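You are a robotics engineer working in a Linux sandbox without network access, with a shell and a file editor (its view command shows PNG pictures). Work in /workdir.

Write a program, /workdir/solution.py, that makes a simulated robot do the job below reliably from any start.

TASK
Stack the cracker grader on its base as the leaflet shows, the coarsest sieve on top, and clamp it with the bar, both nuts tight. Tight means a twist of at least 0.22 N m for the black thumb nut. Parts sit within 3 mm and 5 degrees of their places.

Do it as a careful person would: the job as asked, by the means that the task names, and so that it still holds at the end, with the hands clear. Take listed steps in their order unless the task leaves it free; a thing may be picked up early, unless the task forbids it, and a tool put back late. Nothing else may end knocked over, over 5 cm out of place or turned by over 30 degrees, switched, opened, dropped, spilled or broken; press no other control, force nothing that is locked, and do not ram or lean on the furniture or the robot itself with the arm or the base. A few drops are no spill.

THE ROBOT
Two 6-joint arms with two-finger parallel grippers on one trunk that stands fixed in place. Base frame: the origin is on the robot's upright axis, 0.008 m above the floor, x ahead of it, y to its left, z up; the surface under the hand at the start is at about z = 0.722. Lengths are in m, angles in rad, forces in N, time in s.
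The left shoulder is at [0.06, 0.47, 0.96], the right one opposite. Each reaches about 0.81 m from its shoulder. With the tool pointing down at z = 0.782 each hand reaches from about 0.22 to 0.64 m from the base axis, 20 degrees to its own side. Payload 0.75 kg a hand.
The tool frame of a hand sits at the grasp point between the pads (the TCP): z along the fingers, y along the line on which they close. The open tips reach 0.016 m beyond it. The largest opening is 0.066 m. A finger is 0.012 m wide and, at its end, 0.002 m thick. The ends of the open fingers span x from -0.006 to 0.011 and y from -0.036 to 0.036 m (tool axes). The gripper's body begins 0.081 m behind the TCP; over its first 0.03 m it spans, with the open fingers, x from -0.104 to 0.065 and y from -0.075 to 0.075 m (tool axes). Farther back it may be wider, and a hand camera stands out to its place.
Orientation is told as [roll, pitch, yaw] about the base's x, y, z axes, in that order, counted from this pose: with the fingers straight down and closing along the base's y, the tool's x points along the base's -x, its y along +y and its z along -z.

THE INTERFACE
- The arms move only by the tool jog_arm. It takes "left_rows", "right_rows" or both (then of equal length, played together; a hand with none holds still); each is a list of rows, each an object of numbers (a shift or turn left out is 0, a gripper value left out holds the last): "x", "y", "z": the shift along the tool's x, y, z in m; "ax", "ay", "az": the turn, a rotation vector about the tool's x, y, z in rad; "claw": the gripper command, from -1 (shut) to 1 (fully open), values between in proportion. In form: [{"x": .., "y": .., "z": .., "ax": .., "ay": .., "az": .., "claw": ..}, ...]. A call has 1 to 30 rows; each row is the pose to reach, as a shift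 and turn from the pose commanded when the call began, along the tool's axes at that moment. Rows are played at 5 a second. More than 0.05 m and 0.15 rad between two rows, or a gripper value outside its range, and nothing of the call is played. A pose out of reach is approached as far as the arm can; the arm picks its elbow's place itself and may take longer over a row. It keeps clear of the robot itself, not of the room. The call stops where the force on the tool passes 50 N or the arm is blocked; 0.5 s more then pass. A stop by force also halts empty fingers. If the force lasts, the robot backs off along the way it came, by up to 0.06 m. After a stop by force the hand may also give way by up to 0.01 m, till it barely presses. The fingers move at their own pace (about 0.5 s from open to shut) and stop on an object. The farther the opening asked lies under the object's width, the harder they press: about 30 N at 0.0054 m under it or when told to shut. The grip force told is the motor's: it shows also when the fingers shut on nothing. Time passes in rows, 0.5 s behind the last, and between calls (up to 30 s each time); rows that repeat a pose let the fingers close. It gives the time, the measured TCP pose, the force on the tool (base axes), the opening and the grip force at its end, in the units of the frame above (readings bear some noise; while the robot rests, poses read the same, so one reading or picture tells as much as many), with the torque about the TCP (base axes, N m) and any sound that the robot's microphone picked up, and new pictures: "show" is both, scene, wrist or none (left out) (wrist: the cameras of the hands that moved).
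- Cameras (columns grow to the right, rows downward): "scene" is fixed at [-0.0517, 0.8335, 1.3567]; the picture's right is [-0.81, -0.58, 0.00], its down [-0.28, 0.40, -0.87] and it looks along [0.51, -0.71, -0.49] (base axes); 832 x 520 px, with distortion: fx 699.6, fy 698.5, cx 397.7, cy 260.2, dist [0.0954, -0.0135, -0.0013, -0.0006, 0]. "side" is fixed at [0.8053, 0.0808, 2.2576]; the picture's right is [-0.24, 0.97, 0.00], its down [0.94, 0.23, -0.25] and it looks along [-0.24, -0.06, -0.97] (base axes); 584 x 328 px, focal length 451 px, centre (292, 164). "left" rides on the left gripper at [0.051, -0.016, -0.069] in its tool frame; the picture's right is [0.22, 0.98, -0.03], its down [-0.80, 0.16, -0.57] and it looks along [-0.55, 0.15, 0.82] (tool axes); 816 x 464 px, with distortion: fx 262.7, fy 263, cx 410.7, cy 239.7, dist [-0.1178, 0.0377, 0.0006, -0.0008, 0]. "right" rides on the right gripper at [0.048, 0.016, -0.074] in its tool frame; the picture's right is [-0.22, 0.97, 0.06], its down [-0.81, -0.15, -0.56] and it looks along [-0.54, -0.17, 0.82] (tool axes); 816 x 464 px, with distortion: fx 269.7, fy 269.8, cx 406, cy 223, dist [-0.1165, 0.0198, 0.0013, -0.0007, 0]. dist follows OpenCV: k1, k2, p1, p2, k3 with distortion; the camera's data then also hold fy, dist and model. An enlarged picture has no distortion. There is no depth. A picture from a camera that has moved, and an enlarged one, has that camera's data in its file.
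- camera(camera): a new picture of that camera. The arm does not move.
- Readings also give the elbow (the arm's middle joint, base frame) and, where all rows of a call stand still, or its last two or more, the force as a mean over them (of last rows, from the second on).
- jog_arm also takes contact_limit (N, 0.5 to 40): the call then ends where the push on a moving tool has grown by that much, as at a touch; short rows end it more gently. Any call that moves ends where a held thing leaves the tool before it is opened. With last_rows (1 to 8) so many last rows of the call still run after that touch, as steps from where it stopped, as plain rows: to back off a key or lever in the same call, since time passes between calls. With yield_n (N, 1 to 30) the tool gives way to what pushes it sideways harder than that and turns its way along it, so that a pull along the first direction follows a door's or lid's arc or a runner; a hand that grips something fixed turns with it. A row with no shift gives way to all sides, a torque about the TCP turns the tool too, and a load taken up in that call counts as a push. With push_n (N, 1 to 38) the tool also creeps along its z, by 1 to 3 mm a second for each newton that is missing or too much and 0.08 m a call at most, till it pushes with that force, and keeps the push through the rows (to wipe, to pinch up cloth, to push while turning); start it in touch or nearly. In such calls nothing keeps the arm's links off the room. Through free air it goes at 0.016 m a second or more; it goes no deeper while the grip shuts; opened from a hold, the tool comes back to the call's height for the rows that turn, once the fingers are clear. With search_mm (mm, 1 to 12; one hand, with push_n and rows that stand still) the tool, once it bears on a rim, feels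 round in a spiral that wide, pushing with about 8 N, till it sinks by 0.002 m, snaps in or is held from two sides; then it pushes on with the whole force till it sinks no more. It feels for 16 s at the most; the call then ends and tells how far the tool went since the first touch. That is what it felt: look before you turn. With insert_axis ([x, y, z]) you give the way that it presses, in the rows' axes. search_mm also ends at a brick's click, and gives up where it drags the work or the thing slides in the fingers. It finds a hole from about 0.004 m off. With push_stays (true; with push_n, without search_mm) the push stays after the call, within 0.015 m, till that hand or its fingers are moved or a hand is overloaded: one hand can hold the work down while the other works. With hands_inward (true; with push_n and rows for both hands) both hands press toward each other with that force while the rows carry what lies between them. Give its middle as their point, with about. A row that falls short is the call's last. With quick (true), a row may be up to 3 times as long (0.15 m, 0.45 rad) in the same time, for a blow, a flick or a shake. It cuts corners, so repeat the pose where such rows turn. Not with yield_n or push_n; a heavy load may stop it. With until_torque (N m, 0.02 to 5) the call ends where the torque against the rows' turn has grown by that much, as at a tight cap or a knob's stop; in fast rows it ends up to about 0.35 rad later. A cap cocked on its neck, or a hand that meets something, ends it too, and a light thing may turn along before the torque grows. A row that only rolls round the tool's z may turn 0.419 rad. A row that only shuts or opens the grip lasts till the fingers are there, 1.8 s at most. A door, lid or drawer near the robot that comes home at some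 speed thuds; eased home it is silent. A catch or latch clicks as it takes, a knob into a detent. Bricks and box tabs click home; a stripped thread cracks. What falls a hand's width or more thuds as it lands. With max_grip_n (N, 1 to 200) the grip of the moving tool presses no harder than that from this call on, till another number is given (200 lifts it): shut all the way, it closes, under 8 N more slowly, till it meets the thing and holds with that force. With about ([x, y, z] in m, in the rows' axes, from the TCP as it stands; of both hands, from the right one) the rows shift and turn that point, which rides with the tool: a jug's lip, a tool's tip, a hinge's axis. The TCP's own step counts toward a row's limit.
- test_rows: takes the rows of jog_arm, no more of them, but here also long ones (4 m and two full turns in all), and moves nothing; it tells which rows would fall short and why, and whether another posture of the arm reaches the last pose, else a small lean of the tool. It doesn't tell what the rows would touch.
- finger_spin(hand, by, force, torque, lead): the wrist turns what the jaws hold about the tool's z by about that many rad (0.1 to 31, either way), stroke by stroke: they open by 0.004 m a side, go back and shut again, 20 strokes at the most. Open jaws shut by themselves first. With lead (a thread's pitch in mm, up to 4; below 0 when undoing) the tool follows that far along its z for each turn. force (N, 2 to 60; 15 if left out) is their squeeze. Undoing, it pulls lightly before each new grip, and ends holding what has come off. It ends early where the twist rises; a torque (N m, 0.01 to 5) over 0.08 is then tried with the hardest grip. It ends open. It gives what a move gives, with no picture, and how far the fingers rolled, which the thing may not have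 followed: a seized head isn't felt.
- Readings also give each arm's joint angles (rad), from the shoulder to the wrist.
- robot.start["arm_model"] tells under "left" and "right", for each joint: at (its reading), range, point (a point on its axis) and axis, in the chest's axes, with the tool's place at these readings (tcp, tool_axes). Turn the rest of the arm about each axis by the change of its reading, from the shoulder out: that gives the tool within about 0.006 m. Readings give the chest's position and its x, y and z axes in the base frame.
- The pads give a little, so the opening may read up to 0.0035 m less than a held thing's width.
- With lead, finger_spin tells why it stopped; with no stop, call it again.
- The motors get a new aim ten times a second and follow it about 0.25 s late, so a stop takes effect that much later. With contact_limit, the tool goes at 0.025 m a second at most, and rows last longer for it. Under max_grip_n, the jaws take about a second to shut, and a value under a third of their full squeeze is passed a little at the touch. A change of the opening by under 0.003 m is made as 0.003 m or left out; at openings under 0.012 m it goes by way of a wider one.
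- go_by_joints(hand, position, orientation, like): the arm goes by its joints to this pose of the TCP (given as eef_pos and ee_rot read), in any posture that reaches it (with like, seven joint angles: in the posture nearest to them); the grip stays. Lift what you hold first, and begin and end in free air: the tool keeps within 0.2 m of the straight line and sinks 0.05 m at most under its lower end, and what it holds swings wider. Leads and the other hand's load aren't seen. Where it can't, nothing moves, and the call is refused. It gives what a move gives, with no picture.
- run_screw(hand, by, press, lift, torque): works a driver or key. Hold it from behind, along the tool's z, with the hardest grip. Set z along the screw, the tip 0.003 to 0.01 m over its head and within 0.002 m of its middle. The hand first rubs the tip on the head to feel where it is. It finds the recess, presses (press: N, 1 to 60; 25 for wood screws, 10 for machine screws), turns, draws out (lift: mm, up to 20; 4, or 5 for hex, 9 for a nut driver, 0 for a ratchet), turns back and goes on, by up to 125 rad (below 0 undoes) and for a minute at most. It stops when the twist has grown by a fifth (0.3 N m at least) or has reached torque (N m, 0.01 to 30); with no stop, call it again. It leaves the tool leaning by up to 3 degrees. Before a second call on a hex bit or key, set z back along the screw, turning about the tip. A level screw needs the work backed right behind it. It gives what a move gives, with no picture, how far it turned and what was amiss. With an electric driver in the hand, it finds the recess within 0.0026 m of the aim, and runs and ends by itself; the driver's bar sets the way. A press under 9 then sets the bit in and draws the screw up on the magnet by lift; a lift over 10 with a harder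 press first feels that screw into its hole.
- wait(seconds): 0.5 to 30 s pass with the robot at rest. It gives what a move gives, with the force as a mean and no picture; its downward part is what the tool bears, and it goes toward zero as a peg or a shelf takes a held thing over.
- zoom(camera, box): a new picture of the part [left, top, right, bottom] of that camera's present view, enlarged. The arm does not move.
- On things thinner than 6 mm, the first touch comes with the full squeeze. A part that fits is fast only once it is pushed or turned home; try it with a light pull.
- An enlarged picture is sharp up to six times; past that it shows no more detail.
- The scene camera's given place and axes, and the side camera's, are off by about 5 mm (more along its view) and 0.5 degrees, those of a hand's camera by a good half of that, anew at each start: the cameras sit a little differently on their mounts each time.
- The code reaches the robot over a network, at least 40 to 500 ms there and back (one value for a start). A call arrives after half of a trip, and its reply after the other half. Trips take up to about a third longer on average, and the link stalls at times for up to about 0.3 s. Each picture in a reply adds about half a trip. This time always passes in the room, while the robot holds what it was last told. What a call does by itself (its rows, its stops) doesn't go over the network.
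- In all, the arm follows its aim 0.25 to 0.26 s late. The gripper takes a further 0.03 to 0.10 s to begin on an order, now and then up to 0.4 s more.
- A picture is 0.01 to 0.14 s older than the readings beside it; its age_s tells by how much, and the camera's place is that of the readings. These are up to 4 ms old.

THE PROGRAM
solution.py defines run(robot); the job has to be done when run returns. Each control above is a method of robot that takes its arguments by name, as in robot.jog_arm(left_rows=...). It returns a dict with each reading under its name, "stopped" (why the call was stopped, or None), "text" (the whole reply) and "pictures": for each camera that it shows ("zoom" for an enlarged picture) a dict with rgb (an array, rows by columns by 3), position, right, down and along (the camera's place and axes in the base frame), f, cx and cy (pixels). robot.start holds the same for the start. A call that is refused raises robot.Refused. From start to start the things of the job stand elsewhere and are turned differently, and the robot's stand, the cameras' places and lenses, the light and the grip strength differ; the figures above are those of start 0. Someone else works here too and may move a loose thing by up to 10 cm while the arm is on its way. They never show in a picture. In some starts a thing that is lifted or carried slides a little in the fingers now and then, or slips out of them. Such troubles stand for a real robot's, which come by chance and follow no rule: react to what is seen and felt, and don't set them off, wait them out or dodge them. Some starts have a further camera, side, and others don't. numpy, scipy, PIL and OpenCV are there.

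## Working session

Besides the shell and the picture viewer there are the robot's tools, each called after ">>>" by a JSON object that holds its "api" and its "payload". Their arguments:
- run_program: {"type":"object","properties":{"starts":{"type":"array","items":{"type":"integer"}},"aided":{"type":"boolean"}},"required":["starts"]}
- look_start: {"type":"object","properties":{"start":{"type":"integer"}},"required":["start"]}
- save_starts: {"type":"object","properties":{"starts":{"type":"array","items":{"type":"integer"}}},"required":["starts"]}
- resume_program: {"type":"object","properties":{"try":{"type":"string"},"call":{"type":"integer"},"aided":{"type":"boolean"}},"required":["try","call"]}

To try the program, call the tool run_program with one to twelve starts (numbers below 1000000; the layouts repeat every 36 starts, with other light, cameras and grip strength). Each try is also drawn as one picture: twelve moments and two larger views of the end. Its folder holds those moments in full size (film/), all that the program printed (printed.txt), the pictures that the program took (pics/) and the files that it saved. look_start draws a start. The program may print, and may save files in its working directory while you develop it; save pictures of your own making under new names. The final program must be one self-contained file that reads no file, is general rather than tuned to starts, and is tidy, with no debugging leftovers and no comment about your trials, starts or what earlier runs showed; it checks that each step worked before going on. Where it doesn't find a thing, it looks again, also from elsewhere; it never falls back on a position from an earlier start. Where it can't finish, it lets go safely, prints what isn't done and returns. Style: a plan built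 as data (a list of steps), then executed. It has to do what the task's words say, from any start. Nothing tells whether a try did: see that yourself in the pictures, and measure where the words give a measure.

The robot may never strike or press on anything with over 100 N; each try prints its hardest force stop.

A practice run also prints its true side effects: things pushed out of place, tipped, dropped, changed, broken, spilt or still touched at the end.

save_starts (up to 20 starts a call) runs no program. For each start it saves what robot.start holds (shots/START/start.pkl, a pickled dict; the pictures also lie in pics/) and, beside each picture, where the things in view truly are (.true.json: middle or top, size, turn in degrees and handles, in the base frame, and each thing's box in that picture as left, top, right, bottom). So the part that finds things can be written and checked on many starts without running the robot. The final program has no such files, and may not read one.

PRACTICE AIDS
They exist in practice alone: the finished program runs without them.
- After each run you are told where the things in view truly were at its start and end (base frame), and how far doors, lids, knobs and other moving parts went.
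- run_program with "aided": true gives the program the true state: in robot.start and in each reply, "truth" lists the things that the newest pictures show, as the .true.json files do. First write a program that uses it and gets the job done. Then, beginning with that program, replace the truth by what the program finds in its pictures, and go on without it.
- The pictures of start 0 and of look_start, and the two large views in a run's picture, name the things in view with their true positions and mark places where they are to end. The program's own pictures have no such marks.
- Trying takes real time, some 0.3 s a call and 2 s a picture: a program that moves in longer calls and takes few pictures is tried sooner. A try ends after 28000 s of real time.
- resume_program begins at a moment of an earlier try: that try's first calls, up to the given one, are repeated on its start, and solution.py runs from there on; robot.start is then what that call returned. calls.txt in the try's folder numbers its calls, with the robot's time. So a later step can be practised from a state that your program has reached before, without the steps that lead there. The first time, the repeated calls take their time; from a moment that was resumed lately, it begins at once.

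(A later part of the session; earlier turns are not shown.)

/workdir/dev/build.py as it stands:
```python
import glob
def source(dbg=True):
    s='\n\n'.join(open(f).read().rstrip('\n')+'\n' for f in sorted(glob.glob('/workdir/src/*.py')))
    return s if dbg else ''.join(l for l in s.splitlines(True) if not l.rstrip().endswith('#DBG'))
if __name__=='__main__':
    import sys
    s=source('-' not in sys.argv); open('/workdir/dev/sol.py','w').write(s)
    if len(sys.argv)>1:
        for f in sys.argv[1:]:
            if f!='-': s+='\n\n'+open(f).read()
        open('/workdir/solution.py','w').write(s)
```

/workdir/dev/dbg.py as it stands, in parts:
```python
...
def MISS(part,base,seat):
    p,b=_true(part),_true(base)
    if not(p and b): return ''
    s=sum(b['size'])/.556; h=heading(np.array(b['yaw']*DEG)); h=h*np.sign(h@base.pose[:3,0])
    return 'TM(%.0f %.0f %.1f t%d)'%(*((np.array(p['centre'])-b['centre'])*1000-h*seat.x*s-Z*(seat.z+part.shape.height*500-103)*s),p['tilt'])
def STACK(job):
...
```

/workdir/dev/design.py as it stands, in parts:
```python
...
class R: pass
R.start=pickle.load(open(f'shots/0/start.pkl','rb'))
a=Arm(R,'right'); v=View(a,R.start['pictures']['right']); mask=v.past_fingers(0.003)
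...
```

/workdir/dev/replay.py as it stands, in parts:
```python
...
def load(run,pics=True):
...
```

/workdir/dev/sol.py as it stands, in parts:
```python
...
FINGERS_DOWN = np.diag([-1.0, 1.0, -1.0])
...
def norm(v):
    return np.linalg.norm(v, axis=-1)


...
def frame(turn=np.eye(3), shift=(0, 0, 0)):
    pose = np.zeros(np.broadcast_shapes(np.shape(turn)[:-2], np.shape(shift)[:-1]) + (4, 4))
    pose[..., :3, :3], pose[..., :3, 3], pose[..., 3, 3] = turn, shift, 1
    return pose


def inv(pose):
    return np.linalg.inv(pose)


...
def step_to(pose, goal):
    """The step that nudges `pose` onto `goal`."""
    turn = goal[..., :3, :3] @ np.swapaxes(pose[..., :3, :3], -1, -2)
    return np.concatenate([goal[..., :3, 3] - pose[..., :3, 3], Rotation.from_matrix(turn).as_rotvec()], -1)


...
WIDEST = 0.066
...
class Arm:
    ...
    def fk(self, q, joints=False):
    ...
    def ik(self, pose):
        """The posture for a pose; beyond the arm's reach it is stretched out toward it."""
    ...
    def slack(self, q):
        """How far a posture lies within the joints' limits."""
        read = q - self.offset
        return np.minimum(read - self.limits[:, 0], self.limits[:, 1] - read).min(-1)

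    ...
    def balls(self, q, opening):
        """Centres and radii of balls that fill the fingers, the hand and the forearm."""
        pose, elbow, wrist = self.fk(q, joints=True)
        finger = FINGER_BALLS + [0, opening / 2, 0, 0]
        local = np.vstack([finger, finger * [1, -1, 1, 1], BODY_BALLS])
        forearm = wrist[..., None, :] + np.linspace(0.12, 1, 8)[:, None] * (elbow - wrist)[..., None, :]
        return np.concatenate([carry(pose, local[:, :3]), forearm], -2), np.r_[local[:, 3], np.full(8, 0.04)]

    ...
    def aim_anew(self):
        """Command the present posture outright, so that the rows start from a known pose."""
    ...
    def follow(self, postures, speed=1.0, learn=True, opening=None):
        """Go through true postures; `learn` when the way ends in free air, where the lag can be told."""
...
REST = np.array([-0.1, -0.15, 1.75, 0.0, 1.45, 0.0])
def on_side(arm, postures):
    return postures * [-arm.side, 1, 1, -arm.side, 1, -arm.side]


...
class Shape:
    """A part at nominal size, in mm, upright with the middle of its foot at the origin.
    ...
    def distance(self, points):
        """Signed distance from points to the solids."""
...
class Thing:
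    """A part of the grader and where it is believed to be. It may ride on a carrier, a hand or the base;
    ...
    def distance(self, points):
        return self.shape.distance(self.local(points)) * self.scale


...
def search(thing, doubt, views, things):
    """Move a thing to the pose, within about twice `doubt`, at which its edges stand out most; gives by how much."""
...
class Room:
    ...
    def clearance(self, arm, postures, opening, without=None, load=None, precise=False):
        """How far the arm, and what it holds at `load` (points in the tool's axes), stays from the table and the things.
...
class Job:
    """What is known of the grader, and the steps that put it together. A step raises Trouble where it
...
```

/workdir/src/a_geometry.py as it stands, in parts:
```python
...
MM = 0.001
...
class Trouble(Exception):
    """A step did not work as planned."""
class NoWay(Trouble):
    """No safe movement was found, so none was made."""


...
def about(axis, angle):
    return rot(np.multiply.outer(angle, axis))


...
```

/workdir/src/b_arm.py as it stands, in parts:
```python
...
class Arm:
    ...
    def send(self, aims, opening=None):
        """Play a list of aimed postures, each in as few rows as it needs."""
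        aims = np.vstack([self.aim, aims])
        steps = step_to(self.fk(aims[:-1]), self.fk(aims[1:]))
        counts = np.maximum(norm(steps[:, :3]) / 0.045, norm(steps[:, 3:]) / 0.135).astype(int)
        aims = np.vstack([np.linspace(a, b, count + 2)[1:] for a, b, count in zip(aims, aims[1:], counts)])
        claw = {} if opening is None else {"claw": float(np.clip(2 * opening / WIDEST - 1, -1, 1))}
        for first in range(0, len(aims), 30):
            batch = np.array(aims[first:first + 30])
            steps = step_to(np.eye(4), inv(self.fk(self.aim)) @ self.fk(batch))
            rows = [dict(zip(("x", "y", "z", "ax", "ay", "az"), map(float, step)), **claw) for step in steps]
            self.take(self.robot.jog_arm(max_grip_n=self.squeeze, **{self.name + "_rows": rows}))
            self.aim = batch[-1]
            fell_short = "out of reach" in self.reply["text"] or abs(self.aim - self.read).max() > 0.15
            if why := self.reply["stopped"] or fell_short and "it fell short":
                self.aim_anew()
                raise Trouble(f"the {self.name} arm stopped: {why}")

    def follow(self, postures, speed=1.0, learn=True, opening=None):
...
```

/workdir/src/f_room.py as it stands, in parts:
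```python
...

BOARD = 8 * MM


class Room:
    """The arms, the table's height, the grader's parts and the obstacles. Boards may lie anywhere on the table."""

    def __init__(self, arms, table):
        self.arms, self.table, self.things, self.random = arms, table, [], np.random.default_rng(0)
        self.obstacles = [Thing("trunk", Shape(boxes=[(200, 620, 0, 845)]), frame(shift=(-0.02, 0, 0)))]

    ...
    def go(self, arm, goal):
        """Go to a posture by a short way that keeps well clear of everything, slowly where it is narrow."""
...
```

View /tmp/v.png

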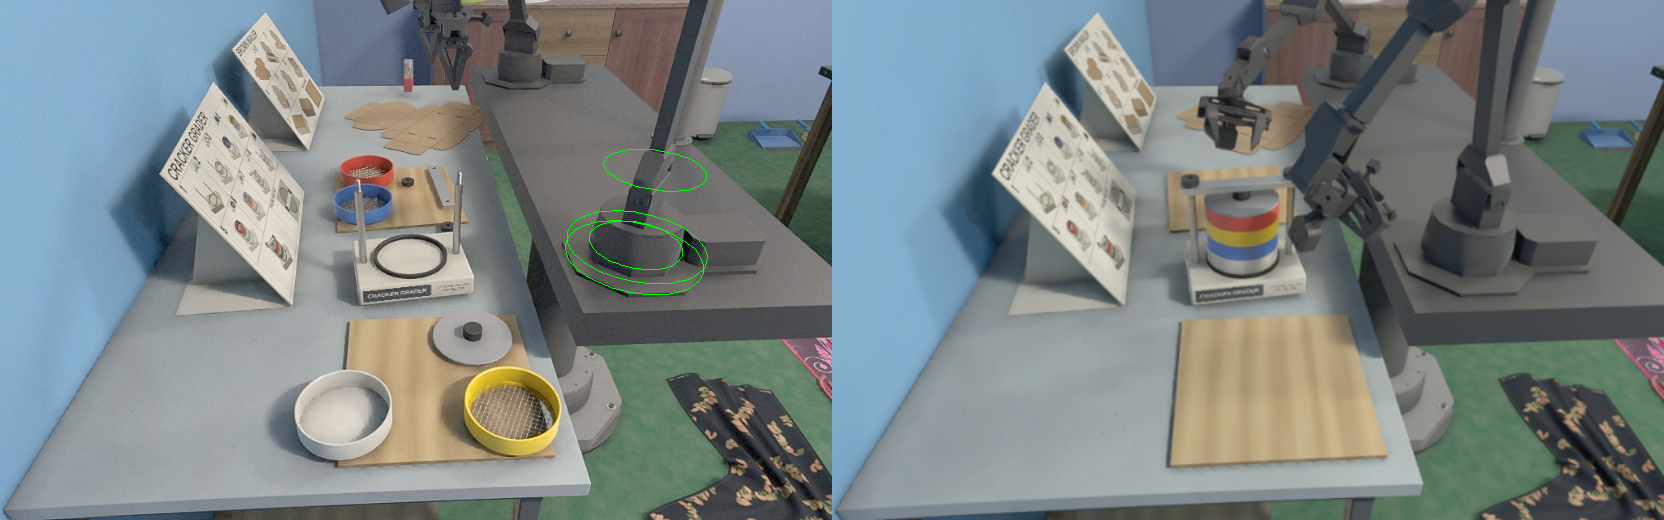

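```bash
cd /workdir && cat > dev/exp_body.py <<'EOF'
import pickle
def run(robot):
    job=Job(robot); out=[]; rng=np.random.default_rng(1)
    for arm in job.arms:
        arm.aim_anew(); arm.follow([arm.q + [0, -0.15, 0, 0, 0.1, 0], on_side(arm, REST)])
    arm=job.arms[0]
    mount=Thing('m',Shape(tubes=[(0,0,105,0,20),(0,0,70,0,170)]),frame(shift=arm.shoulder-0.127*Z))
    job.room.obstacles.append(mount); job.room.table=0.5
    n=0
    while n<260:
        q=rng.uniform([-1.4,-.4,1.2,-1.6,.4,-2.8],[1,1.2,2.75,1.6,2.1,2.8])
        if arm.slack(q)<0.03 or not -0.02<job.room.clearance(arm,q,WIDEST)<0.015: continue
        n+=1
        path=arm.aim+np.linspace(0,1,31)[1:,None]**.6*(q-arm.aim)
        steps=step_to(np.eye(4),inv(arm.fk(arm.aim))@arm.fk(path))
        rows=[dict(zip(("x","y","z","ax","ay","az"),map(float,s))) for s in steps]
        try: t=robot.test_rows(left_rows=rows)['text']
        except robot.Refused as e: t='REFUSED '+str(e)
        out.append((path,t))
    pickle.dump(out,open('body.pkl','wb'))
    for p,t in out[:3]: print(t[:500])
EOF
python3 dev/build.py - dev/exp_body.py
```

```text
(no output)
```

>>> {"api": "run_program", "payload": {"starts": [0], "aided": true}}

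```text
start 0: the program ran to its end; ended at 42 s after 264 calls; force stops 0; side effects: none; picture: runs/042_start0/film.png
truly, at the start (base frame, m): grader base middle [0.515, 0.011, 0.819], turned -88.0 degrees; crumb pan middle [0.645, 0.369, 0.746], turned 26.0 degrees; medium sieve middle [0.663, -0.345, 0.746], turned -64.0 degrees; fine sieve middle [0.576, -0.206, 0.746], turned 24.0 degrees; coarse sieve middle [0.446, 0.375, 0.746], turned -43.0 degrees; grader lid middle [0.492, 0.241, 0.742], turned 132.0 degrees; clamp bar middle [0.423, -0.293, 0.735], turned 115.0 degrees; black thumb nut middle [0.466, -0.213, 0.735], turned 38.0 degrees; black thumb nut middle [0.509, -0.338, 0.735], turned -80.0 degrees; grader parts board middle [0.531, -0.286, 0.725], turned -79.0 degrees
truly, at the end (base frame, m): grader base middle [0.515, 0.011, 0.819], turned -88.0 degrees; crumb pan middle [0.645, 0.369, 0.746], turned 26.0 degrees; medium sieve middle [0.663, -0.345, 0.746], turned -64.0 degrees; fine sieve middle [0.576, -0.206, 0.746], turned 24.0 degrees; coarse sieve middle [0.446, 0.375, 0.746], turned -43.0 degrees; grader lid middle [0.492, 0.241, 0.742], turned 132.0 degrees; clamp bar middle [0.423, -0.293, 0.735], turned 115.0 degrees; black thumb nut middle [0.466, -0.213, 0.735], turned 38.0 degrees; black thumb nut middle [0.509, -0.338, 0.735], turned -80.0 degrees; brown mailer left front ear middle [0.423, -0.58, 0.723], turned to -0.0 degrees (shut 90.0, open 0.0); brown mailer left inner wall middle [0.518, -0.531, 0.723], turned to 0.0 degrees (shut 90.0, open 0.0); brown mailer left wall top middle [0.514, -0.56, 0.723], turned to 0.0 degrees (shut 90.0, open 0.0); brown mailer left outer wall middle [0.51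, -0.589, 0.723], turned to 0.0 degrees (shut 90.0, open 0.0); brown mailer front wall middle [0.406, -0.701, 0.723], turned to 0.0 degrees (shut 90.0, open 0.0); brown mailer middle [0.493, -0.713, 0.723], turned -98.0 degrees; grader parts board middle [0.544, 0.318, 0.725], turned -90.0 degrees
truly, parts that move: brown mailer left front ear turns from 90 (shut) to 0 (open) degrees: -0 at the start, -0 to -0 on the way, -0 at the end; brown mailer left inner wall turns from 90 (shut) to 0 (open) degrees: 0 at the start, 0 to 0 on the way, 0 at the end; brown mailer left wall top turns from 90 (shut) to 0 (open) degrees: 0 at the start, 0 to 0 on the way, 0 at the end; brown mailer left outer wall turns from 90 (shut) to 0 (open) degrees: 0 at the start, 0 to 0 on the way, 0 at the end; brown mailer front wall turns from 90 (shut) to 0 (open) degrees: 0 at the start, 0 to 0 on the way, 0 at the end
every row is in reach
every row is in reach
every row is in reach
```

```bash
cd /workdir && cat > dev/t44.py <<'EOF'
import sys,pickle,re,types,collections; sys.path.insert(0,'dev')
from sol import *
np.set_printoptions(precision=2,suppress=True,linewidth=200)
r=types.SimpleNamespace(start=pickle.load(open('shots/0/start.pkl','rb')))
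job=Job(r); arm=job.arms[0]
out=pickle.load(open('runs/042_start0/body.pkl','rb'))
mount=Thing('m',Shape(tubes=[(0,0,105,0,20),(0,0,70,0,170)]),frame(shift=arm.shoulder-0.127*Z))
print(collections.Counter(re.sub(r'[\d.]+','N',t)[:110] for p,t in out).most_common(6))
def g(q):
    c,rad=arm.balls(q,WIDEST); a=job.room.obstacles[0].distance(c)-rad; b=mount.distance(c)-rad
    return a.min()*1000,b.min()*1000,b.argmin(),(c[b.argmin()]-arm.shoulder)*1000
rows=[]
for p,t in out:
    m=re.search(r'row (\d+): ([^;]*)',t)
    if m: rows.append((min(g(p[int(m[1])-1])[:2]),g(p[int(m[1])-1]),m[2],p[int(m[1])-1]))
rows.sort(key=lambda r:-r[0]); print(len(rows))
for r in rows[:25]: print('%.0f %.0f'%r[1][:2],r[1][2:],r[2],r[3])
q=arm.ik(frame(Rotation.from_euler('xyz',[-0.463, 0.941, 0.073]).as_matrix()@FINGERS_DOWN,[0.1838, 0.4076, 0.8927])); print(q,g(q))
EOF
python3 dev/t44.py
```

```text
[('every row is in reach', 137), ("left hand would fall short: row N (row N: the arm would meet the robot's body; short by N m and N rad; no clea", 22), ("left hand would fall short: row N, N, N (row N: the arm would meet the robot's body; short by N m and N rad; n", 19), ("left hand would fall short: row N, N (row N: the arm would meet the robot's body; short by N m and N rad; no c", 12), ("left hand would fall short: row N, N, N, N, N, N, N, N (row N: the arm would meet the robot's body; short by N", 8), ("left hand would fall short: row N, N, N, N, N, N (row N: the arm would meet the robot's body; short by N m and", 7)]
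123
89 171 (np.int64(55), array([ 219.34, -197.72,  -51.53])) joint 6 at its end (1 is at the shoulder) [-0.82  0.73  1.7   1.06  1.65  1.72]
67 185 (np.int64(66), array([ 137.11, -186.63,  199.75])) joint 6 at its end (1 is at the shoulder) [-0.94  0.86  1.39  0.11  1.6   2.1 ]
50 68 (np.int64(55), array([  59.76, -153.52,   -0.7 ])) joint 6 at its end (1 is at the shoulder) [-1.07  0.29  2.2   0.65  1.57  1.69]
74 39 (np.int64(55), array([  63.18, -120.97,   -0.31])) joint 6 at its end (1 is at the shoulder) [-1.06  0.11  2.32  0.81  1.49  1.55]
38 114 (np.int64(56), array([174.61, 166.36, -69.15])) joint 6 at its end (1 is at the shoulder) [ 0.77  0.78  1.86 -0.75  1.42 -2.02]
31 130 (np.int64(16), array([225.59, -70.25, -89.76])) joint 6 at its end (1 is at the shoulder) [-0.84  0.7   1.84  0.56  1.56  1.9 ]
66 27 (np.int64(55), array([ 98.3 , -74.89,  -7.64])) joint 6 at its end (1 is at the shoulder) [-0.76  0.1   2.38  0.93  1.29  1.69]
83 25 (np.int64(55), array([102.08, -67.26,   1.15])) joint 6 at its end (1 is at the shoulder) [-0.63 -0.14  2.43  0.8   0.85  1.93]
23 46 (np.int64(56), array([ 173.13,   40.35, -124.54])) the arm can't take that pose from this posture [ 0.37  0.93  2.05 -0.9   1.13 -2.  ]
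22 109 (np.int64(55), array([ 169.46, -169.39, -143.04])) joint 6 at its end (1 is at the shoulder) [-0.85  0.96  1.83  0.97  1.58  1.5 ]
24 22 (np.int64(1), array([ 85.48, -81.91, -86.75])) the arm would meet the robot's body [-0.48  0.3   2.18 -0.27  1.61  0.83]
22 48 (np.int64(55), array([167.29, -64.87, -94.8 ])) joint 6 at its end (1 is at the shoulder) [-0.35  0.66  2.14  0.54  0.76  2.25]
38 21 (np.int64(55), array([105.2 ,  54.11, -49.13])) the arm would meet the robot's body [ 0.4  -0.18  2.63  1.39  0.62  1.17]
54 20 (np.int64(55), array([116.3 ,  12.73,   0.32])) the arm would meet the robot's body [-0.17  0.18  2.39  0.8   1.02  2.31]
49 20 (np.int64(52), array([100.31,  41.51,  29.82])) the arm would meet the robot's body [ 0.21  0.26  2.33  0.5   1.75 -0.98]
18 30 (np.int64(4), array([ 94.36,  43.48, -46.58])) the arm would meet the robot's body [ 0.93  0.54  2.14 -0.42  1.76 -0.2 ]
21 17 (np.int64(16), array([ 94.17, -64.47, -89.85])) the arm would meet the robot's body [-0.62  0.55  2.07  0.17  1.68 -0.1 ]
30 17 (np.int64(55), array([108.1 ,  36.82, -24.59])) the arm would meet the robot's body [ 0.45  0.41  2.36 -0.84  1.28 -2.18]
30 16 (np.int64(49), array([ 98.41, -30.42, -52.  ])) the arm would meet the robot's body [ 0.38  0.37  2.53 -1.05  1.5   0.32]
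47 15 (np.int64(25), array([92.25, 17.84, -6.68])) the arm would meet the robot's body [ 0.18 -0.16  2.32  0.04  1.35  1.71]
14 28 (np.int64(2), array([103.4 ,  15.36, -77.47])) the arm would meet the robot's body [-0.42  0.68  2.11  0.35  1.61 -1.89]
16 14 (np.int64(18), array([108.59,  44.45, -97.1 ])) the arm would meet the robot's body [ 0.84  0.06  2.35 -0.32  1.15  1.79]
13 22 (np.int64(55), array([117.97,  78.53, -74.76])) the arm would meet the robot's body [ 0.75  0.4   2.37 -0.85  1.81 -0.96]
13 16 (np.int64(41), array([131.72,   8.09, -87.67])) the arm would meet the robot's body [-0.35  0.48  2.41  0.85  1.59 -0.87]
30 13 (np.int64(51), array([79.75, 63.15, 22.4 ])) the arm would meet the robot's body [ 0.42 -0.23  2.41  0.15  1.18  0.3 ]
[ 0.14  0.33  2.23 -0.41  1.54  0.06] (np.float64(28.438741596748194), np.float64(20.398000174134534), np.int64(0), array([100.18, -39.45, -84.76]))
```

```bash
cd /workdir && cat > dev/t45.py <<'EOF'
import pickle,glob,numpy as np,collections,re
n=0;w=0;ref=collections.Counter();short=collections.Counter()
for f in sorted(glob.glob('runs/03[1-8]*/rec.pkl')):
    F=open(f,'rb'); pickle.load(F)
    while 1:
        try: name,kw,r=pickle.load(F)
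        except Exception: break
        if isinstance(r,str): ref[r[:100]]+=1; continue
        if name=='jog_arm':
            rows=kw.get('left_rows') or kw['right_rows']; v=np.array([[0,0,0]]+[[x['ax'],x['ay'],x['az']] for x in rows]); n+=1
            if np.linalg.norm(np.diff(v,axis=0),axis=1).max()>1: w+=1
            for l in r['text'].splitlines():
                if 'out of reach' in l: short[f[5:18]+' '+re.sub(r'[\d.]+','N',l)[55:150]]+=1
print(n,w,ref,short)
EOF
python3 dev/t45.py; df -h /workdir | tail -1
```

```text
19503 1 Counter() Counter()
/dev/vda        252G  9.0G   73G  12% /
```

```bash
cd /workdir && python3 - <<'EOF'
import re
def sub(f,a,b):
    s=open(f).read(); assert s.count(a)==1,(f,a,s.count(a)); open(f,'w').write(s.replace(a,b))
sub('src/f_room.py','''BOARD = 8 * MM
''','''BOARD = 8 * MM
# The robot's deck and the mounts of its shoulders, with the room that the arms leave around these.
TRUNK = Shape(boxes=[(620, 120, 0, 845)],
              tubes=[(side, 0, radius, 0, top) for side in (-470, 470) for radius, top in ((122, 870), (90, 1020))])
''')
sub('src/f_room.py','''Thing("trunk", Shape(boxes=[(200, 620, 0, 845)]), frame(shift=(-0.02, 0, 0)))''','''Thing("trunk", TRUNK, frame(about(Z, np.pi / 2), arms[0].shoulder[0] * X))''')
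sub('src/a_geometry.py','''"""No safe movement was found, so none was made."""''','''"""An arm has no safe way to where it should go."""''')
sub('src/b_arm.py','''            fell_short = "out of reach" in self.reply["text"] or abs(self.aim - self.read).max() > 0.15
            if why := self.reply["stopped"] or fell_short and "it fell short":
                self.aim_anew()
                raise Trouble(f"the {self.name} arm stopped: {why}")
''','''            if why := self.reply["stopped"]:
                self.aim_anew()
                raise Trouble(f"the {self.name} arm stopped: {why}")
            if "out of reach" in self.reply["text"] or abs(self.aim - self.read).max() > 0.15:
                self.aim_anew()
                raise NoWay(f"the {self.name} arm fell short")
''')
EOF
dev/mk; cat dev/sm dev/lg
```

```text
#!/bin/bash
# sm NNN : summary of a batch
for d in /workdir/runs/$1_*; do echo "== $(basename $d) $(tail -1 $d/calls.txt | cut -d' ' -f1-3) $(grep 'real time' $d/log.txt | cut -d. -f1)"; grep -E "^Trouble|Error|GAVE|tightened|\[call" $d/log.txt | sed -E 's/ +/ /g; s/\[ /[/g' | cut -c1-${2:-170} | head -${3:-14}; grep " base \[" $d/log.txt | grep -v gauge| tail -1 | sed -E 's/.*T\(/  end T(/'; done
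#!/bin/bash
d=$(ls -d /workdir/runs/$1* | tail -1); grep -v -E "\[0. 0. 0. 0. 0. 0. 0.\]|^settle" $d/log.txt | sed -E 's/ +/ /g; s/\[ /[/g'; tail -1 $d/calls.txt
```

>>> {"api": "run_program", "payload": {"starts": [2606,2643,3013,3050,3087,3124,3161,3198,3235,3272,3310,3347], "aided": true}}

```text
start 2606: the program ran to its end; ended at 1419 s after 577 calls; force stops 0; side effects: none; picture: runs/043_start2606/film.png
truly, at the start (base frame, m): grader base middle [0.412, 0.351, 0.826], turned -173.0 degrees; crumb pan middle [0.514, 0.688, 0.746], turned -19.0 degrees; fine sieve middle [0.506, 0.114, 0.746], turned 6.0 degrees; medium sieve middle [0.289, 0.694, 0.746], turned 154.0 degrees; coarse sieve middle [0.501, -0.043, 0.746], turned 118.0 degrees; grader lid middle [0.321, 0.536, 0.742], turned 83.0 degrees; clamp bar middle [0.329, 0.012, 0.735], turned 96.0 degrees; black thumb nut middle [0.327, 0.19, 0.728], turned 58.0 degrees; black thumb nut middle [0.405, -0.009, 0.735], turned 98.0 degrees; grader parts board middle [0.432, 0.039, 0.725], turned -85.0 degrees; brown mailer left inner wall middle [0.404, -0.242, 0.722], turned to 0.0 degrees (shut 90.0, open 0.0); brown mailer left front ear middle [0.297, -0.25, 0.722], turned to -0.0 degrees (shut 90.0, open 0.0); brown mailer left wall top middle [0.388, -0.267, 0.722], turned to 0.0 degrees (shut 90.0, open 0.0); brown mailer left outer wall middle [0.373, -0.292, 0.722], turned to 0.0 degrees (shut 90.0, open 0.0); brown mailer left back ear middle [0.445, -0.34, 0.722], turned to 0.0 degrees (shut 90.0, open 0.0); brown mailer front wall middle [0.233, -0.353, 0.722], turned to 0.0 degrees (shut 90.0, open 0.0)
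truly, at the end (base frame, m): grader base middle [0.411, 0.351, 0.826], turned -173.0 degrees; crumb pan middle [0.411, 0.351, 0.785], turned 98.0 degrees; fine sieve middle [0.411, 0.351, 0.814], turned 134.0 degrees; medium sieve middle [0.411, 0.352, 0.842], turned 69.0 degrees; coarse sieve middle [0.412, 0.351, 0.87], turned -82.0 degrees; grader lid middle [0.412, 0.351, 0.894], turned 51.0 degrees; clamp bar middle [0.412, 0.351, 0.914], turned -173.0 degrees; black thumb nut middle [0.496, 0.361, 0.927], turned 18.0 degrees; black thumb nut middle [0.327, 0.341, 0.927], turned 52.0 degrees; brown mailer right back ear middle [0.318, -0.548, 0.722], turned to 0.0 degrees (shut 90.0, open 0.0); brown mailer back wall middle [0.383, -0.445, 0.722], turned to -0.0 degrees (shut 90.0, open 0.0); cracker sample box middle [0.378, -0.686, 0.776], turned 82.0 degrees; brown mailer right outer wall middle [0.242, -0.506, 0.722], turned to 0.0 degrees (shut 90.0, open 0.0); brown mailer middle [0.308, -0.399, 0.722], turned -121.0 degrees; brown mailer right wall top middle [0.227, -0.531, 0.722], turned to 0.0 degrees (shut 90.0, open 0.0); brown mailer right lid wing middle [0.403, -0.582, 0.722], turned to 0.0 degrees (shut 90.0, open 0.0)
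truly, parts that move: brown mailer left inner wall turns from 90 (shut) to 0 (open) degrees: 0 at the start, 0 to 0 on the way, 0 at the end; brown mailer left front ear turns from 90 (shut) to 0 (open) degrees: -0 at the start, -0 to -0 on the way, -0 at the end; brown mailer left wall top turns from 90 (shut) to 0 (open) degrees: 0 at the start, 0 to 0 on the way, 0 at the end; brown mailer left outer wall turns from 90 (shut) to 0 (open) degrees: 0 at the start, 0 to 0 on the way, 0 at the end; brown mailer left back ear turns from 90 (shut) to 0 (open) degrees: 0 at the start, 0 to 0 on the way, 0 at the end; brown mailer front wall turns from 90 (shut) to 0 (open) degrees: 0 at the start, 0 to 0 on the way, 0 at the end; brown mailer right back ear turns from 90 (shut) to 0 (open) degrees: 0 at the start, 0 to 0 on the way, 0 at the end; brown mailer back wall turns from 90 (shut) to 0 (open) degrees: -0 at the start, -0 to -0 on the way, -0 at the end

start 2643: the program ran to its end; ended at 1619 s after 719 calls; force stops 0; side effects: none; picture: runs/043_start2643/film.png
truly, at the start (base frame, m): grader base middle [0.499, 0.195, 0.834], turned 10.0 degrees; crumb pan middle [0.476, 0.539, 0.751], turned -21.0 degrees; fine sieve middle [0.561, -0.205, 0.751], turned -48.0 degrees; medium sieve middle [0.332, 0.549, 0.751], turned -161.0 degrees; coarse sieve middle [0.374, 0.384, 0.751], turned 136.0 degrees; grader lid middle [0.505, -0.041, 0.746], turned 147.0 degrees; clamp bar middle [0.301, 0.04, 0.739], turned -99.0 degrees; black thumb nut middle [0.411, -0.062, 0.739], turned 70.0 degrees; black thumb nut middle [0.385, -0.174, 0.739], turned 37.0 degrees; grader parts board middle [0.43, -0.098, 0.728], turned -89.0 degrees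; brown mailer left lid wing middle [0.446, -0.345, 0.726], turned to 0.0 degrees (shut 90.0, open 0.0); grader parts board middle [0.418, 0.475, 0.728], turned -88.0 degrees; brown mailer tuck flap middle [0.579, -0.33, 0.726], turned to -0.0 degrees (shut 90.0, open 0.0); brown mailer left back ear middle [0.387, -0.415, 0.726], turned to 0.0 degrees (shut 90.0, open 0.0)
truly, at the end (base frame, m): grader base middle [0.499, 0.195, 0.834], turned 9.0 degrees; crumb pan middle [0.5, 0.194, 0.791], turned 1.0 degrees; fine sieve middle [0.499, 0.194, 0.821], turned -13.0 degrees; medium sieve middle [0.499, 0.195, 0.851], turned -52.0 degrees; coarse sieve middle [0.499, 0.194, 0.881], turned -64.0 degrees; grader lid middle [0.5, 0.194, 0.905], turned -152.0 degrees; clamp bar middle [0.499, 0.194, 0.926], turned 9.0 degrees; black thumb nut middle [0.587, 0.209, 0.94], turned -154.0 degrees; black thumb nut middle [0.411, 0.181, 0.94], turned 177.0 degrees; brown mailer left outer wall middle [0.341, -0.488, 0.726], turned to 0.0 degrees (shut 90.0, open 0.0); brown mailer left wall top middle [0.315, -0.473, 0.726], turned to 0.0 degrees (shut 90.0, open 0.0); brown mailer left inner wall middle [0.29, -0.458, 0.726], turned to 0.0 degrees (shut 90.0, open 0.0); brown mailer left front ear middle [0.299, -0.564, 0.726], turned to -0.0 degrees (shut 90.0, open 0.0); grader parts board middle [0.418, 0.475, 0.728], turned -88.0 degrees; brown mailer left back ear middle [0.387, -0.415, 0.726], turned to 0.0 degrees (shut 90.0, open 0.0); brown mailer middle [0.448, -0.551, 0.726], turned -30.0 degrees
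truly, parts that move: brown mailer left lid wing turns from 90 (shut) to 0 (open) degrees: 0 at the start, 0 to 0 on the way, 0 at the end; brown mailer tuck flap turns from 90 (shut) to 0 (open) degrees: -0 at the start, -0 to -0 on the way, -0 at the end; brown mailer left back ear turns from 90 (shut) to 0 (open) degrees: 0 at the start, 0 to 0 on the way, 0 at the end; brown mailer left outer wall turns from 90 (shut) to 0 (open) degrees: 0 at the start, 0 to 0 on the way, 0 at the end; brown mailer left wall top turns from 90 (shut) to 0 (open) degrees: 0 at the start, 0 to 0 on the way, 0 at the end; brown mailer left inner wall turns from 90 (shut) to 0 (open) degrees: 0 at the start, 0 to 0 on the way, 0 at the end; brown mailer left front ear turns from 90 (shut) to 0 (open) degrees: -0 at the start, -0 to -0 on the way, -0 at the end; brown mailer front wall turns from 90 (shut) to 0 (open) degrees: 0 at the start, 0 to 0 on the way, 0 at the end

start 3013: the program ran to its end; ended at 1645 s after 768 calls; force stops 0; side effects: none; picture: runs/043_start3013/film.png
truly, at the start (base frame, m): grader base middle [0.46, -0.001, 0.835], turned 101.0 degrees; crumb pan middle [0.57, 0.364, 0.752], turned 110.0 degrees; fine sieve middle [0.473, -0.374, 0.754], turned 50.0 degrees; medium sieve middle [0.462, -0.193, 0.754], turned 110.0 degrees; coarse sieve middle [0.324, 0.372, 0.754], turned 1.0 degrees; grader lid middle [0.364, 0.212, 0.749], turned -90.0 degrees; clamp bar middle [0.264, -0.196, 0.742], turned 96.0 degrees; black thumb nut middle [0.366, -0.28, 0.743], turned -143.0 degrees; black thumb nut middle [0.283, -0.38, 0.743], turned 135.0 degrees; grader parts board middle [0.401, -0.297, 0.732], turned -84.0 degrees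; grader parts board middle [0.414, 0.298, 0.732], turned -88.0 degrees; brown mailer left lid wing middle [0.447, -0.563, 0.73], turned to 0.0 degrees (shut 90.0, open 0.0); brown mailer left back ear middle [0.375, -0.617, 0.73], turned to 0.0 degrees (shut 90.0, open 0.0); grader leaflet middle [0.753, -0.082, 0.861], turned -100.0 degrees; brown mailer tuck flap middle [0.58, -0.577, 0.73], turned to -0.0 degrees (shut 90.0, open 0.0)
truly, at the end (base frame, m): grader base middle [0.447, 0.005, 0.835], turned 108.0 degrees; crumb pan middle [0.447, 0.004, 0.793], turned 66.0 degrees; fine sieve middle [0.447, 0.005, 0.822], turned -11.0 degrees; medium sieve middle [0.447, 0.004, 0.851], turned 49.0 degrees; coarse sieve middle [0.448, 0.004, 0.88], turned 163.0 degrees; grader lid middle [0.448, 0.004, 0.904], turned 148.0 degrees; clamp bar middle [0.447, 0.004, 0.924], turned 107.0 degrees; black thumb nut middle [0.421, 0.087, 0.937], turned -19.0 degrees; black thumb nut middle [0.473, -0.078, 0.937], turned -69.0 degrees; brown mailer left lid wing middle [0.447, -0.563, 0.73], turned to 0.0 degrees (shut 90.0, open 0.0); brown mailer left back ear middle [0.375, -0.617, 0.73], turned to 0.0 degrees (shut 90.0, open 0.0); brown mailer left inner wall middle [0.27, -0.638, 0.73], turned to 0.0 degrees (shut 90.0, open 0.0); brown mailer left wall top middle [0.291, -0.658, 0.73], turned to 0.0 degrees (shut 90.0, open 0.0); brown mailer left outer wall middle [0.313, -0.678, 0.73], turned to 0.0 degrees (shut 90.0, open 0.0); grader parts board middle [0.401, -0.297, 0.732], turned -84.0 degrees; grader parts board middle [0.414, 0.298, 0.732], turned -88.0 degrees
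truly, parts that move: brown mailer left lid wing turns from 90 (shut) to 0 (open) degrees: 0 at the start, 0 to 0 on the way, 0 at the end; brown mailer left back ear turns from 90 (shut) to 0 (open) degrees: 0 at the start, 0 to 0 on the way, 0 at the end; brown mailer tuck flap turns from 90 (shut) to 0 (open) degrees: -0 at the start, -0 to -0 on the way, -0 at the end; brown mailer left inner wall turns from 90 (shut) to 0 (open) degrees: 0 at the start, 0 to 0 on the way, 0 at the end; brown mailer left wall top turns from 90 (shut) to 0 (open) degrees: 0 at the start, 0 to 0 on the way, 0 at the end; brown mailer left outer wall turns from 90 (shut) to 0 (open) degrees: 0 at the start, 0 to 0 on the way, 0 at the end; brown mailer lid turns from 90 (shut) to 0 (open) degrees: -0 at the start, -0 to -0 on the way, -0 at the end; brown mailer back wall turns from 90 (shut) to 0 (open) degrees: -0 at the start, -0 to -0 on the way, -0 at the end

start 3050: the program ran to its end; ended at 1557 s after 670 calls; force stops 0; side effects: none; picture: runs/043_start3050/film.png
truly, at the start (base frame, m): grader base middle [0.434, -0.045, 0.83], turned -85.0 degrees; crumb pan middle [0.421, 0.324, 0.758], turned -129.0 degrees; fine sieve middle [0.596, 0.289, 0.758], turned 161.0 degrees; medium sieve middle [0.358, 0.197, 0.758], turned -112.0 degrees; coarse sieve middle [0.568, -0.456, 0.758], turned 138.0 degrees; grader lid middle [0.484, -0.265, 0.754], turned -176.0 degrees; clamp bar middle [0.324, -0.368, 0.747], turned -92.0 degrees; black thumb nut middle [0.386, -0.268, 0.747], turned 64.0 degrees; black thumb nut middle [0.375, -0.406, 0.747], turned -53.0 degrees; grader parts board middle [0.434, -0.354, 0.737], turned -88.0 degrees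; grader parts board middle [0.465, 0.235, 0.737], turned -101.0 degrees; brown mailer left inner wall middle [0.373, -0.539, 0.734], turned to 0.0 degrees (shut 90.0, open 0.0); brown mailer left wall top middle [0.382, -0.567, 0.734], turned to 0.0 degrees (shut 90.0, open 0.0); brown mailer left outer wall middle [0.39, -0.596, 0.734], turned to 0.0 degrees (shut 90.0, open 0.0); brown mailer left back ear middle [0.474, -0.575, 0.734], turned to 0.0 degrees (shut 90.0, open 0.0); brown mailer left front ear middle [0.308, -0.623, 0.734], turned to -0.0 degrees (shut 90.0, open 0.0)
truly, at the end (base frame, m): grader base middle [0.431, -0.045, 0.83], turned -85.0 degrees; crumb pan middle [0.432, -0.044, 0.792], turned -17.0 degrees; fine sieve middle [0.431, -0.043, 0.818], turned 104.0 degrees; medium sieve middle [0.431, -0.044, 0.845], turned -11.0 degrees; coarse sieve middle [0.432, -0.045, 0.871], turned 153.0 degrees; grader lid middle [0.431, -0.045, 0.893], turned -12.0 degrees; clamp bar middle [0.432, -0.045, 0.911], turned 96.0 degrees; black thumb nut middle [0.424, 0.034, 0.923], turned -157.0 degrees; black thumb nut middle [0.439, -0.123, 0.923], turned -38.0 degrees; brown mailer left inner wall middle [0.373, -0.539, 0.734], turned to 0.0 degrees (shut 90.0, open 0.0); brown mailer left wall top middle [0.382, -0.567, 0.734], turned to 0.0 degrees (shut 90.0, open 0.0); brown mailer left outer wall middle [0.39, -0.596, 0.734], turned to 0.0 degrees (shut 90.0, open 0.0); brown mailer left front ear middle [0.308, -0.623, 0.734], turned to -0.0 degrees (shut 90.0, open 0.0); brown mailer left back ear middle [0.474, -0.575, 0.734], turned to 0.0 degrees (shut 90.0, open 0.0); grader parts board middle [0.434, -0.354, 0.737], turned -88.0 degrees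; brown mailer left lid wing middle [0.565, -0.564, 0.734], turned to 0.0 degrees (shut 90.0, open 0.0)
truly, parts that move: brown mailer left inner wall turns from 90 (shut) to 0 (open) degrees: 0 at the start, 0 to 0 on the way, 0 at the end; brown mailer left wall top turns from 90 (shut) to 0 (open) degrees: 0 at the start, 0 to 0 on the way, 0 at the end; brown mailer left outer wall turns from 90 (shut) to 0 (open) degrees: 0 at the start, 0 to 0 on the way, 0 at the end; brown mailer left back ear turns from 90 (shut) to 0 (open) degrees: 0 at the start, 0 to 0 on the way, 0 at the end; brown mailer left front ear turns from 90 (shut) to 0 (open) degrees: -0 at the start, -0 to -0 on the way, -0 at the end; brown mailer left lid wing turns from 90 (shut) to 0 (open) degrees: 0 at the start, 0 to 0 on the way, 0 at the end; brown mailer front wall turns from 90 (shut) to 0 (open) degrees: 0 at the start, 0 to 0 on the way, 0 at the end; brown mailer back wall turns from 90 (shut) to 0 (open) degrees: -0 at the start, -0 to -0 on the way, -0 at the end

start 3087: the program ran to its end; ended at 1807 s after 829 calls; force stops 0; side effects: grader bar on the floor; picture: runs/043_start3087/film.png
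truly, at the start (base frame, m): grader base middle [0.543, 0.004, 0.818], turned -40.0 degrees; crumb pan middle [0.642, 0.365, 0.747], turned 63.0 degrees; fine sieve middle [0.49, 0.224, 0.747], turned 170.0 degrees; medium sieve middle [0.586, -0.395, 0.747], turned -128.0 degrees; coarse sieve middle [0.444, 0.385, 0.747], turned 81.0 degrees; grader lid middle [0.551, -0.18, 0.743], turned -5.0 degrees; clamp bar middle [0.364, -0.263, 0.737], turned 85.0 degrees; black thumb nut middle [0.44, -0.155, 0.737], turned 157.0 degrees; black thumb nut middle [0.423, -0.357, 0.737], turned -180.0 degrees; grader parts board middle [0.493, -0.277, 0.727], turned -90.0 degrees
truly, at the end (base frame, m): grader base middle [0.542, 0.005, 0.818], turned -40.0 degrees; crumb pan middle [0.541, 0.005, 0.781], turned -12.0 degrees; fine sieve middle [0.542, 0.006, 0.807], turned 63.0 degrees; medium sieve middle [0.542, 0.006, 0.833], turned -47.0 degrees; coarse sieve middle [0.543, 0.006, 0.859], turned -147.0 degrees; grader lid middle [0.544, 0.005, 0.881], turned -23.0 degrees; clamp bar middle [0.109, -0.412, -0.002], turned -151.0 degrees; black thumb nut middle [0.44, -0.155, 0.737], turned 157.0 degrees; black thumb nut middle [0.423, -0.357, 0.737], turned -180.0 degrees; brown mailer left inner wall middle [0.328, -0.61, 0.724], turned to 0.0 degrees (shut 90.0, open 0.0); brown mailer left wall top middle [0.347, -0.633, 0.724], turned to 0.0 degrees (shut 90.0, open 0.0); brown mailer left back ear middle [0.435, -0.604, 0.724], turned to 0.0 degrees (shut 90.0, open 0.0); brown mailer left outer wall middle [0.366, -0.656, 0.724], turned to 0.0 degrees (shut 90.0, open 0.0); brown mailer left lid wing middle [0.514, -0.559, 0.724], turned to 0.0 degrees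 (shut 90.0, open 0.0); brown mailer left front ear middle [0.301, -0.713, 0.724], turned to -0.0 degrees (shut 90.0, open 0.0); grader parts board middle [0.513, 0.307, 0.727], turned -88.0 degrees
truly, parts that move: brown mailer left lid wing turns from 90 (shut) to 0 (open) degrees: 0 at the start, 0 to 0 on the way, 0 at the end; brown mailer left inner wall turns from 90 (shut) to 0 (open) degrees: 0 at the start, 0 to 0 on the way, 0 at the end; brown mailer left wall top turns from 90 (shut) to 0 (open) degrees: 0 at the start, 0 to 0 on the way, 0 at the end; brown mailer left back ear turns from 90 (shut) to 0 (open) degrees: 0 at the start, 0 to 0 on the way, 0 at the end; brown mailer left outer wall turns from 90 (shut) to 0 (open) degrees: 0 at the start, 0 to 0 on the way, 0 at the end; brown mailer left front ear turns from 90 (shut) to 0 (open) degrees: -0 at the start, -0 to -0 on the way, -0 at the end; brown mailer back wall turns from 90 (shut) to 0 (open) degrees: -0 at the start, -0 to -0 on the way, -0 at the end; brown mailer lid turns from 90 (shut) to 0 (open) degrees: -0 at the start, -0 to -0 on the way, -0 at the end

start 3124: the program ran to its end; ended at 1714 s after 667 calls; force stops 0; side effects: none; picture: runs/043_start3124/film.png
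truly, at the start (base frame, m): grader base middle [0.512, 0.15, 0.829], turned -79.0 degrees; crumb pan middle [0.618, -0.298, 0.754], turned -90.0 degrees; fine sieve middle [0.393, 0.321, 0.754], turned 103.0 degrees; medium sieve middle [0.611, -0.13, 0.754], turned 133.0 degrees; coarse sieve middle [0.379, 0.489, 0.754], turned -86.0 degrees; grader lid middle [0.575, 0.496, 0.749], turned 152.0 degrees; clamp bar middle [0.406, -0.182, 0.742], turned 90.0 degrees; black thumb nut middle [0.395, 0.032, 0.734], turned -69.0 degrees; black thumb nut middle [0.49, -0.26, 0.743], turned -4.0 degrees; grader parts board middle [0.537, -0.175, 0.732], turned -90.0 degrees; grader parts board middle [0.458, 0.42, 0.732], turned -86.0 degrees; brown mailer left front ear middle [0.527, -0.384, 0.729], turned to -0.0 degrees (shut 90.0, open 0.0)
truly, at the end (base frame, m): grader base middle [0.512, 0.15, 0.829], turned -79.0 degrees; crumb pan middle [0.511, 0.151, 0.79], turned 78.0 degrees; fine sieve middle [0.511, 0.151, 0.817], turned -47.0 degrees; medium sieve middle [0.511, 0.151, 0.845], turned -56.0 degrees; coarse sieve middle [0.511, 0.151, 0.872], turned 75.0 degrees; grader lid middle [0.511, 0.152, 0.895], turned 112.0 degrees; clamp bar middle [0.512, 0.149, 0.915], turned 101.0 degrees; black thumb nut middle [0.496, 0.231, 0.927], turned 69.0 degrees; black thumb nut middle [0.528, 0.069, 0.927], turned -89.0 degrees; brown mailer right front ear middle [0.337, -0.538, 0.729], turned to -0.0 degrees (shut 90.0, open 0.0); brown mailer front wall middle [0.431, -0.46, 0.729], turned to 0.0 degrees (shut 90.0, open 0.0); brown mailer right outer wall middle [0.389, -0.607, 0.729], turned to 0.0 degrees (shut 90.0, open 0.0); brown mailer right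 wall top middle [0.366, -0.626, 0.729], turned to 0.0 degrees (shut 90.0, open 0.0); brown mailer middle [0.486, -0.528, 0.729], turned -141.0 degrees; brown mailer right inner wall middle [0.343, -0.644, 0.729], turned to 0.0 degrees (shut 90.0, open 0.0); grader parts board middle [0.458, 0.42, 0.732], turned -86.0 degrees
truly, parts that move: brown mailer left front ear turns from 90 (shut) to 0 (open) degrees: -0 at the start, -0 to -0 on the way, -0 at the end; brown mailer right front ear turns from 90 (shut) to 0 (open) degrees: -0 at the start, -0 to -0 on the way, -0 at the end; brown mailer front wall turns from 90 (shut) to 0 (open) degrees: 0 at the start, 0 to 0 on the way, 0 at the end; brown mailer right outer wall turns from 90 (shut) to 0 (open) degrees: 0 at the start, 0 to 0 on the way, 0 at the end; brown mailer right wall top turns from 90 (shut) to 0 (open) degrees: 0 at the start, 0 to 0 on the way, 0 at the end; brown mailer right inner wall turns from 90 (shut) to 0 (open) degrees: 0 at the start, 0 to 0 on the way, 0 at the end; brown mailer right back ear turns from 90 (shut) to 0 (open) degrees: 0 at the start, 0 to 0 on the way, 0 at the end; brown mailer left outer wall turns from 90 (shut) to 0 (open) degrees: 0 at the start, 0 to 0 on the way, 0 at the end

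start 3161: the program ran to its end; ended at 1368 s after 582 calls; force stops 0; side effects: none; picture: runs/043_start3161/film.png
truly, at the start (base frame, m): grader base middle [0.346, 0.036, 0.837], turned 91.0 degrees; crumb pan middle [0.477, 0.453, 0.758], turned -87.0 degrees; medium sieve middle [0.299, 0.268, 0.758], turned 38.0 degrees; fine sieve middle [0.514, -0.144, 0.758], turned 151.0 degrees; coarse sieve middle [0.574, -0.34, 0.758], turned -14.0 degrees; grader lid middle [0.287, 0.414, 0.754], turned -97.0 degrees; clamp bar middle [0.37, -0.255, 0.747], turned 98.0 degrees; black thumb nut middle [0.393, -0.138, 0.747], turned 151.0 degrees; black thumb nut middle [0.427, -0.313, 0.747], turned -122.0 degrees; grader parts board middle [0.473, -0.233, 0.737], turned -80.0 degrees; brown mailer left inner wall middle [0.452, -0.449, 0.734], turned to 0.0 degrees (shut 90.0, open 0.0); grader parts board middle [0.356, 0.348, 0.737], turned -84.0 degrees; brown mailer left wall top middle [0.445, -0.478, 0.734], turned to 0.0 degrees (shut 90.0, open 0.0); brown mailer left front ear middle [0.353, -0.489, 0.734], turned to -0.0 degrees (shut 90.0, open 0.0); brown mailer left outer wall middle [0.438, -0.507, 0.734], turned to 0.0 degrees (shut 90.0, open 0.0); brown mailer left back ear middle [0.521, -0.531, 0.734], turned to 0.0 degrees (shut 90.0, open 0.0)
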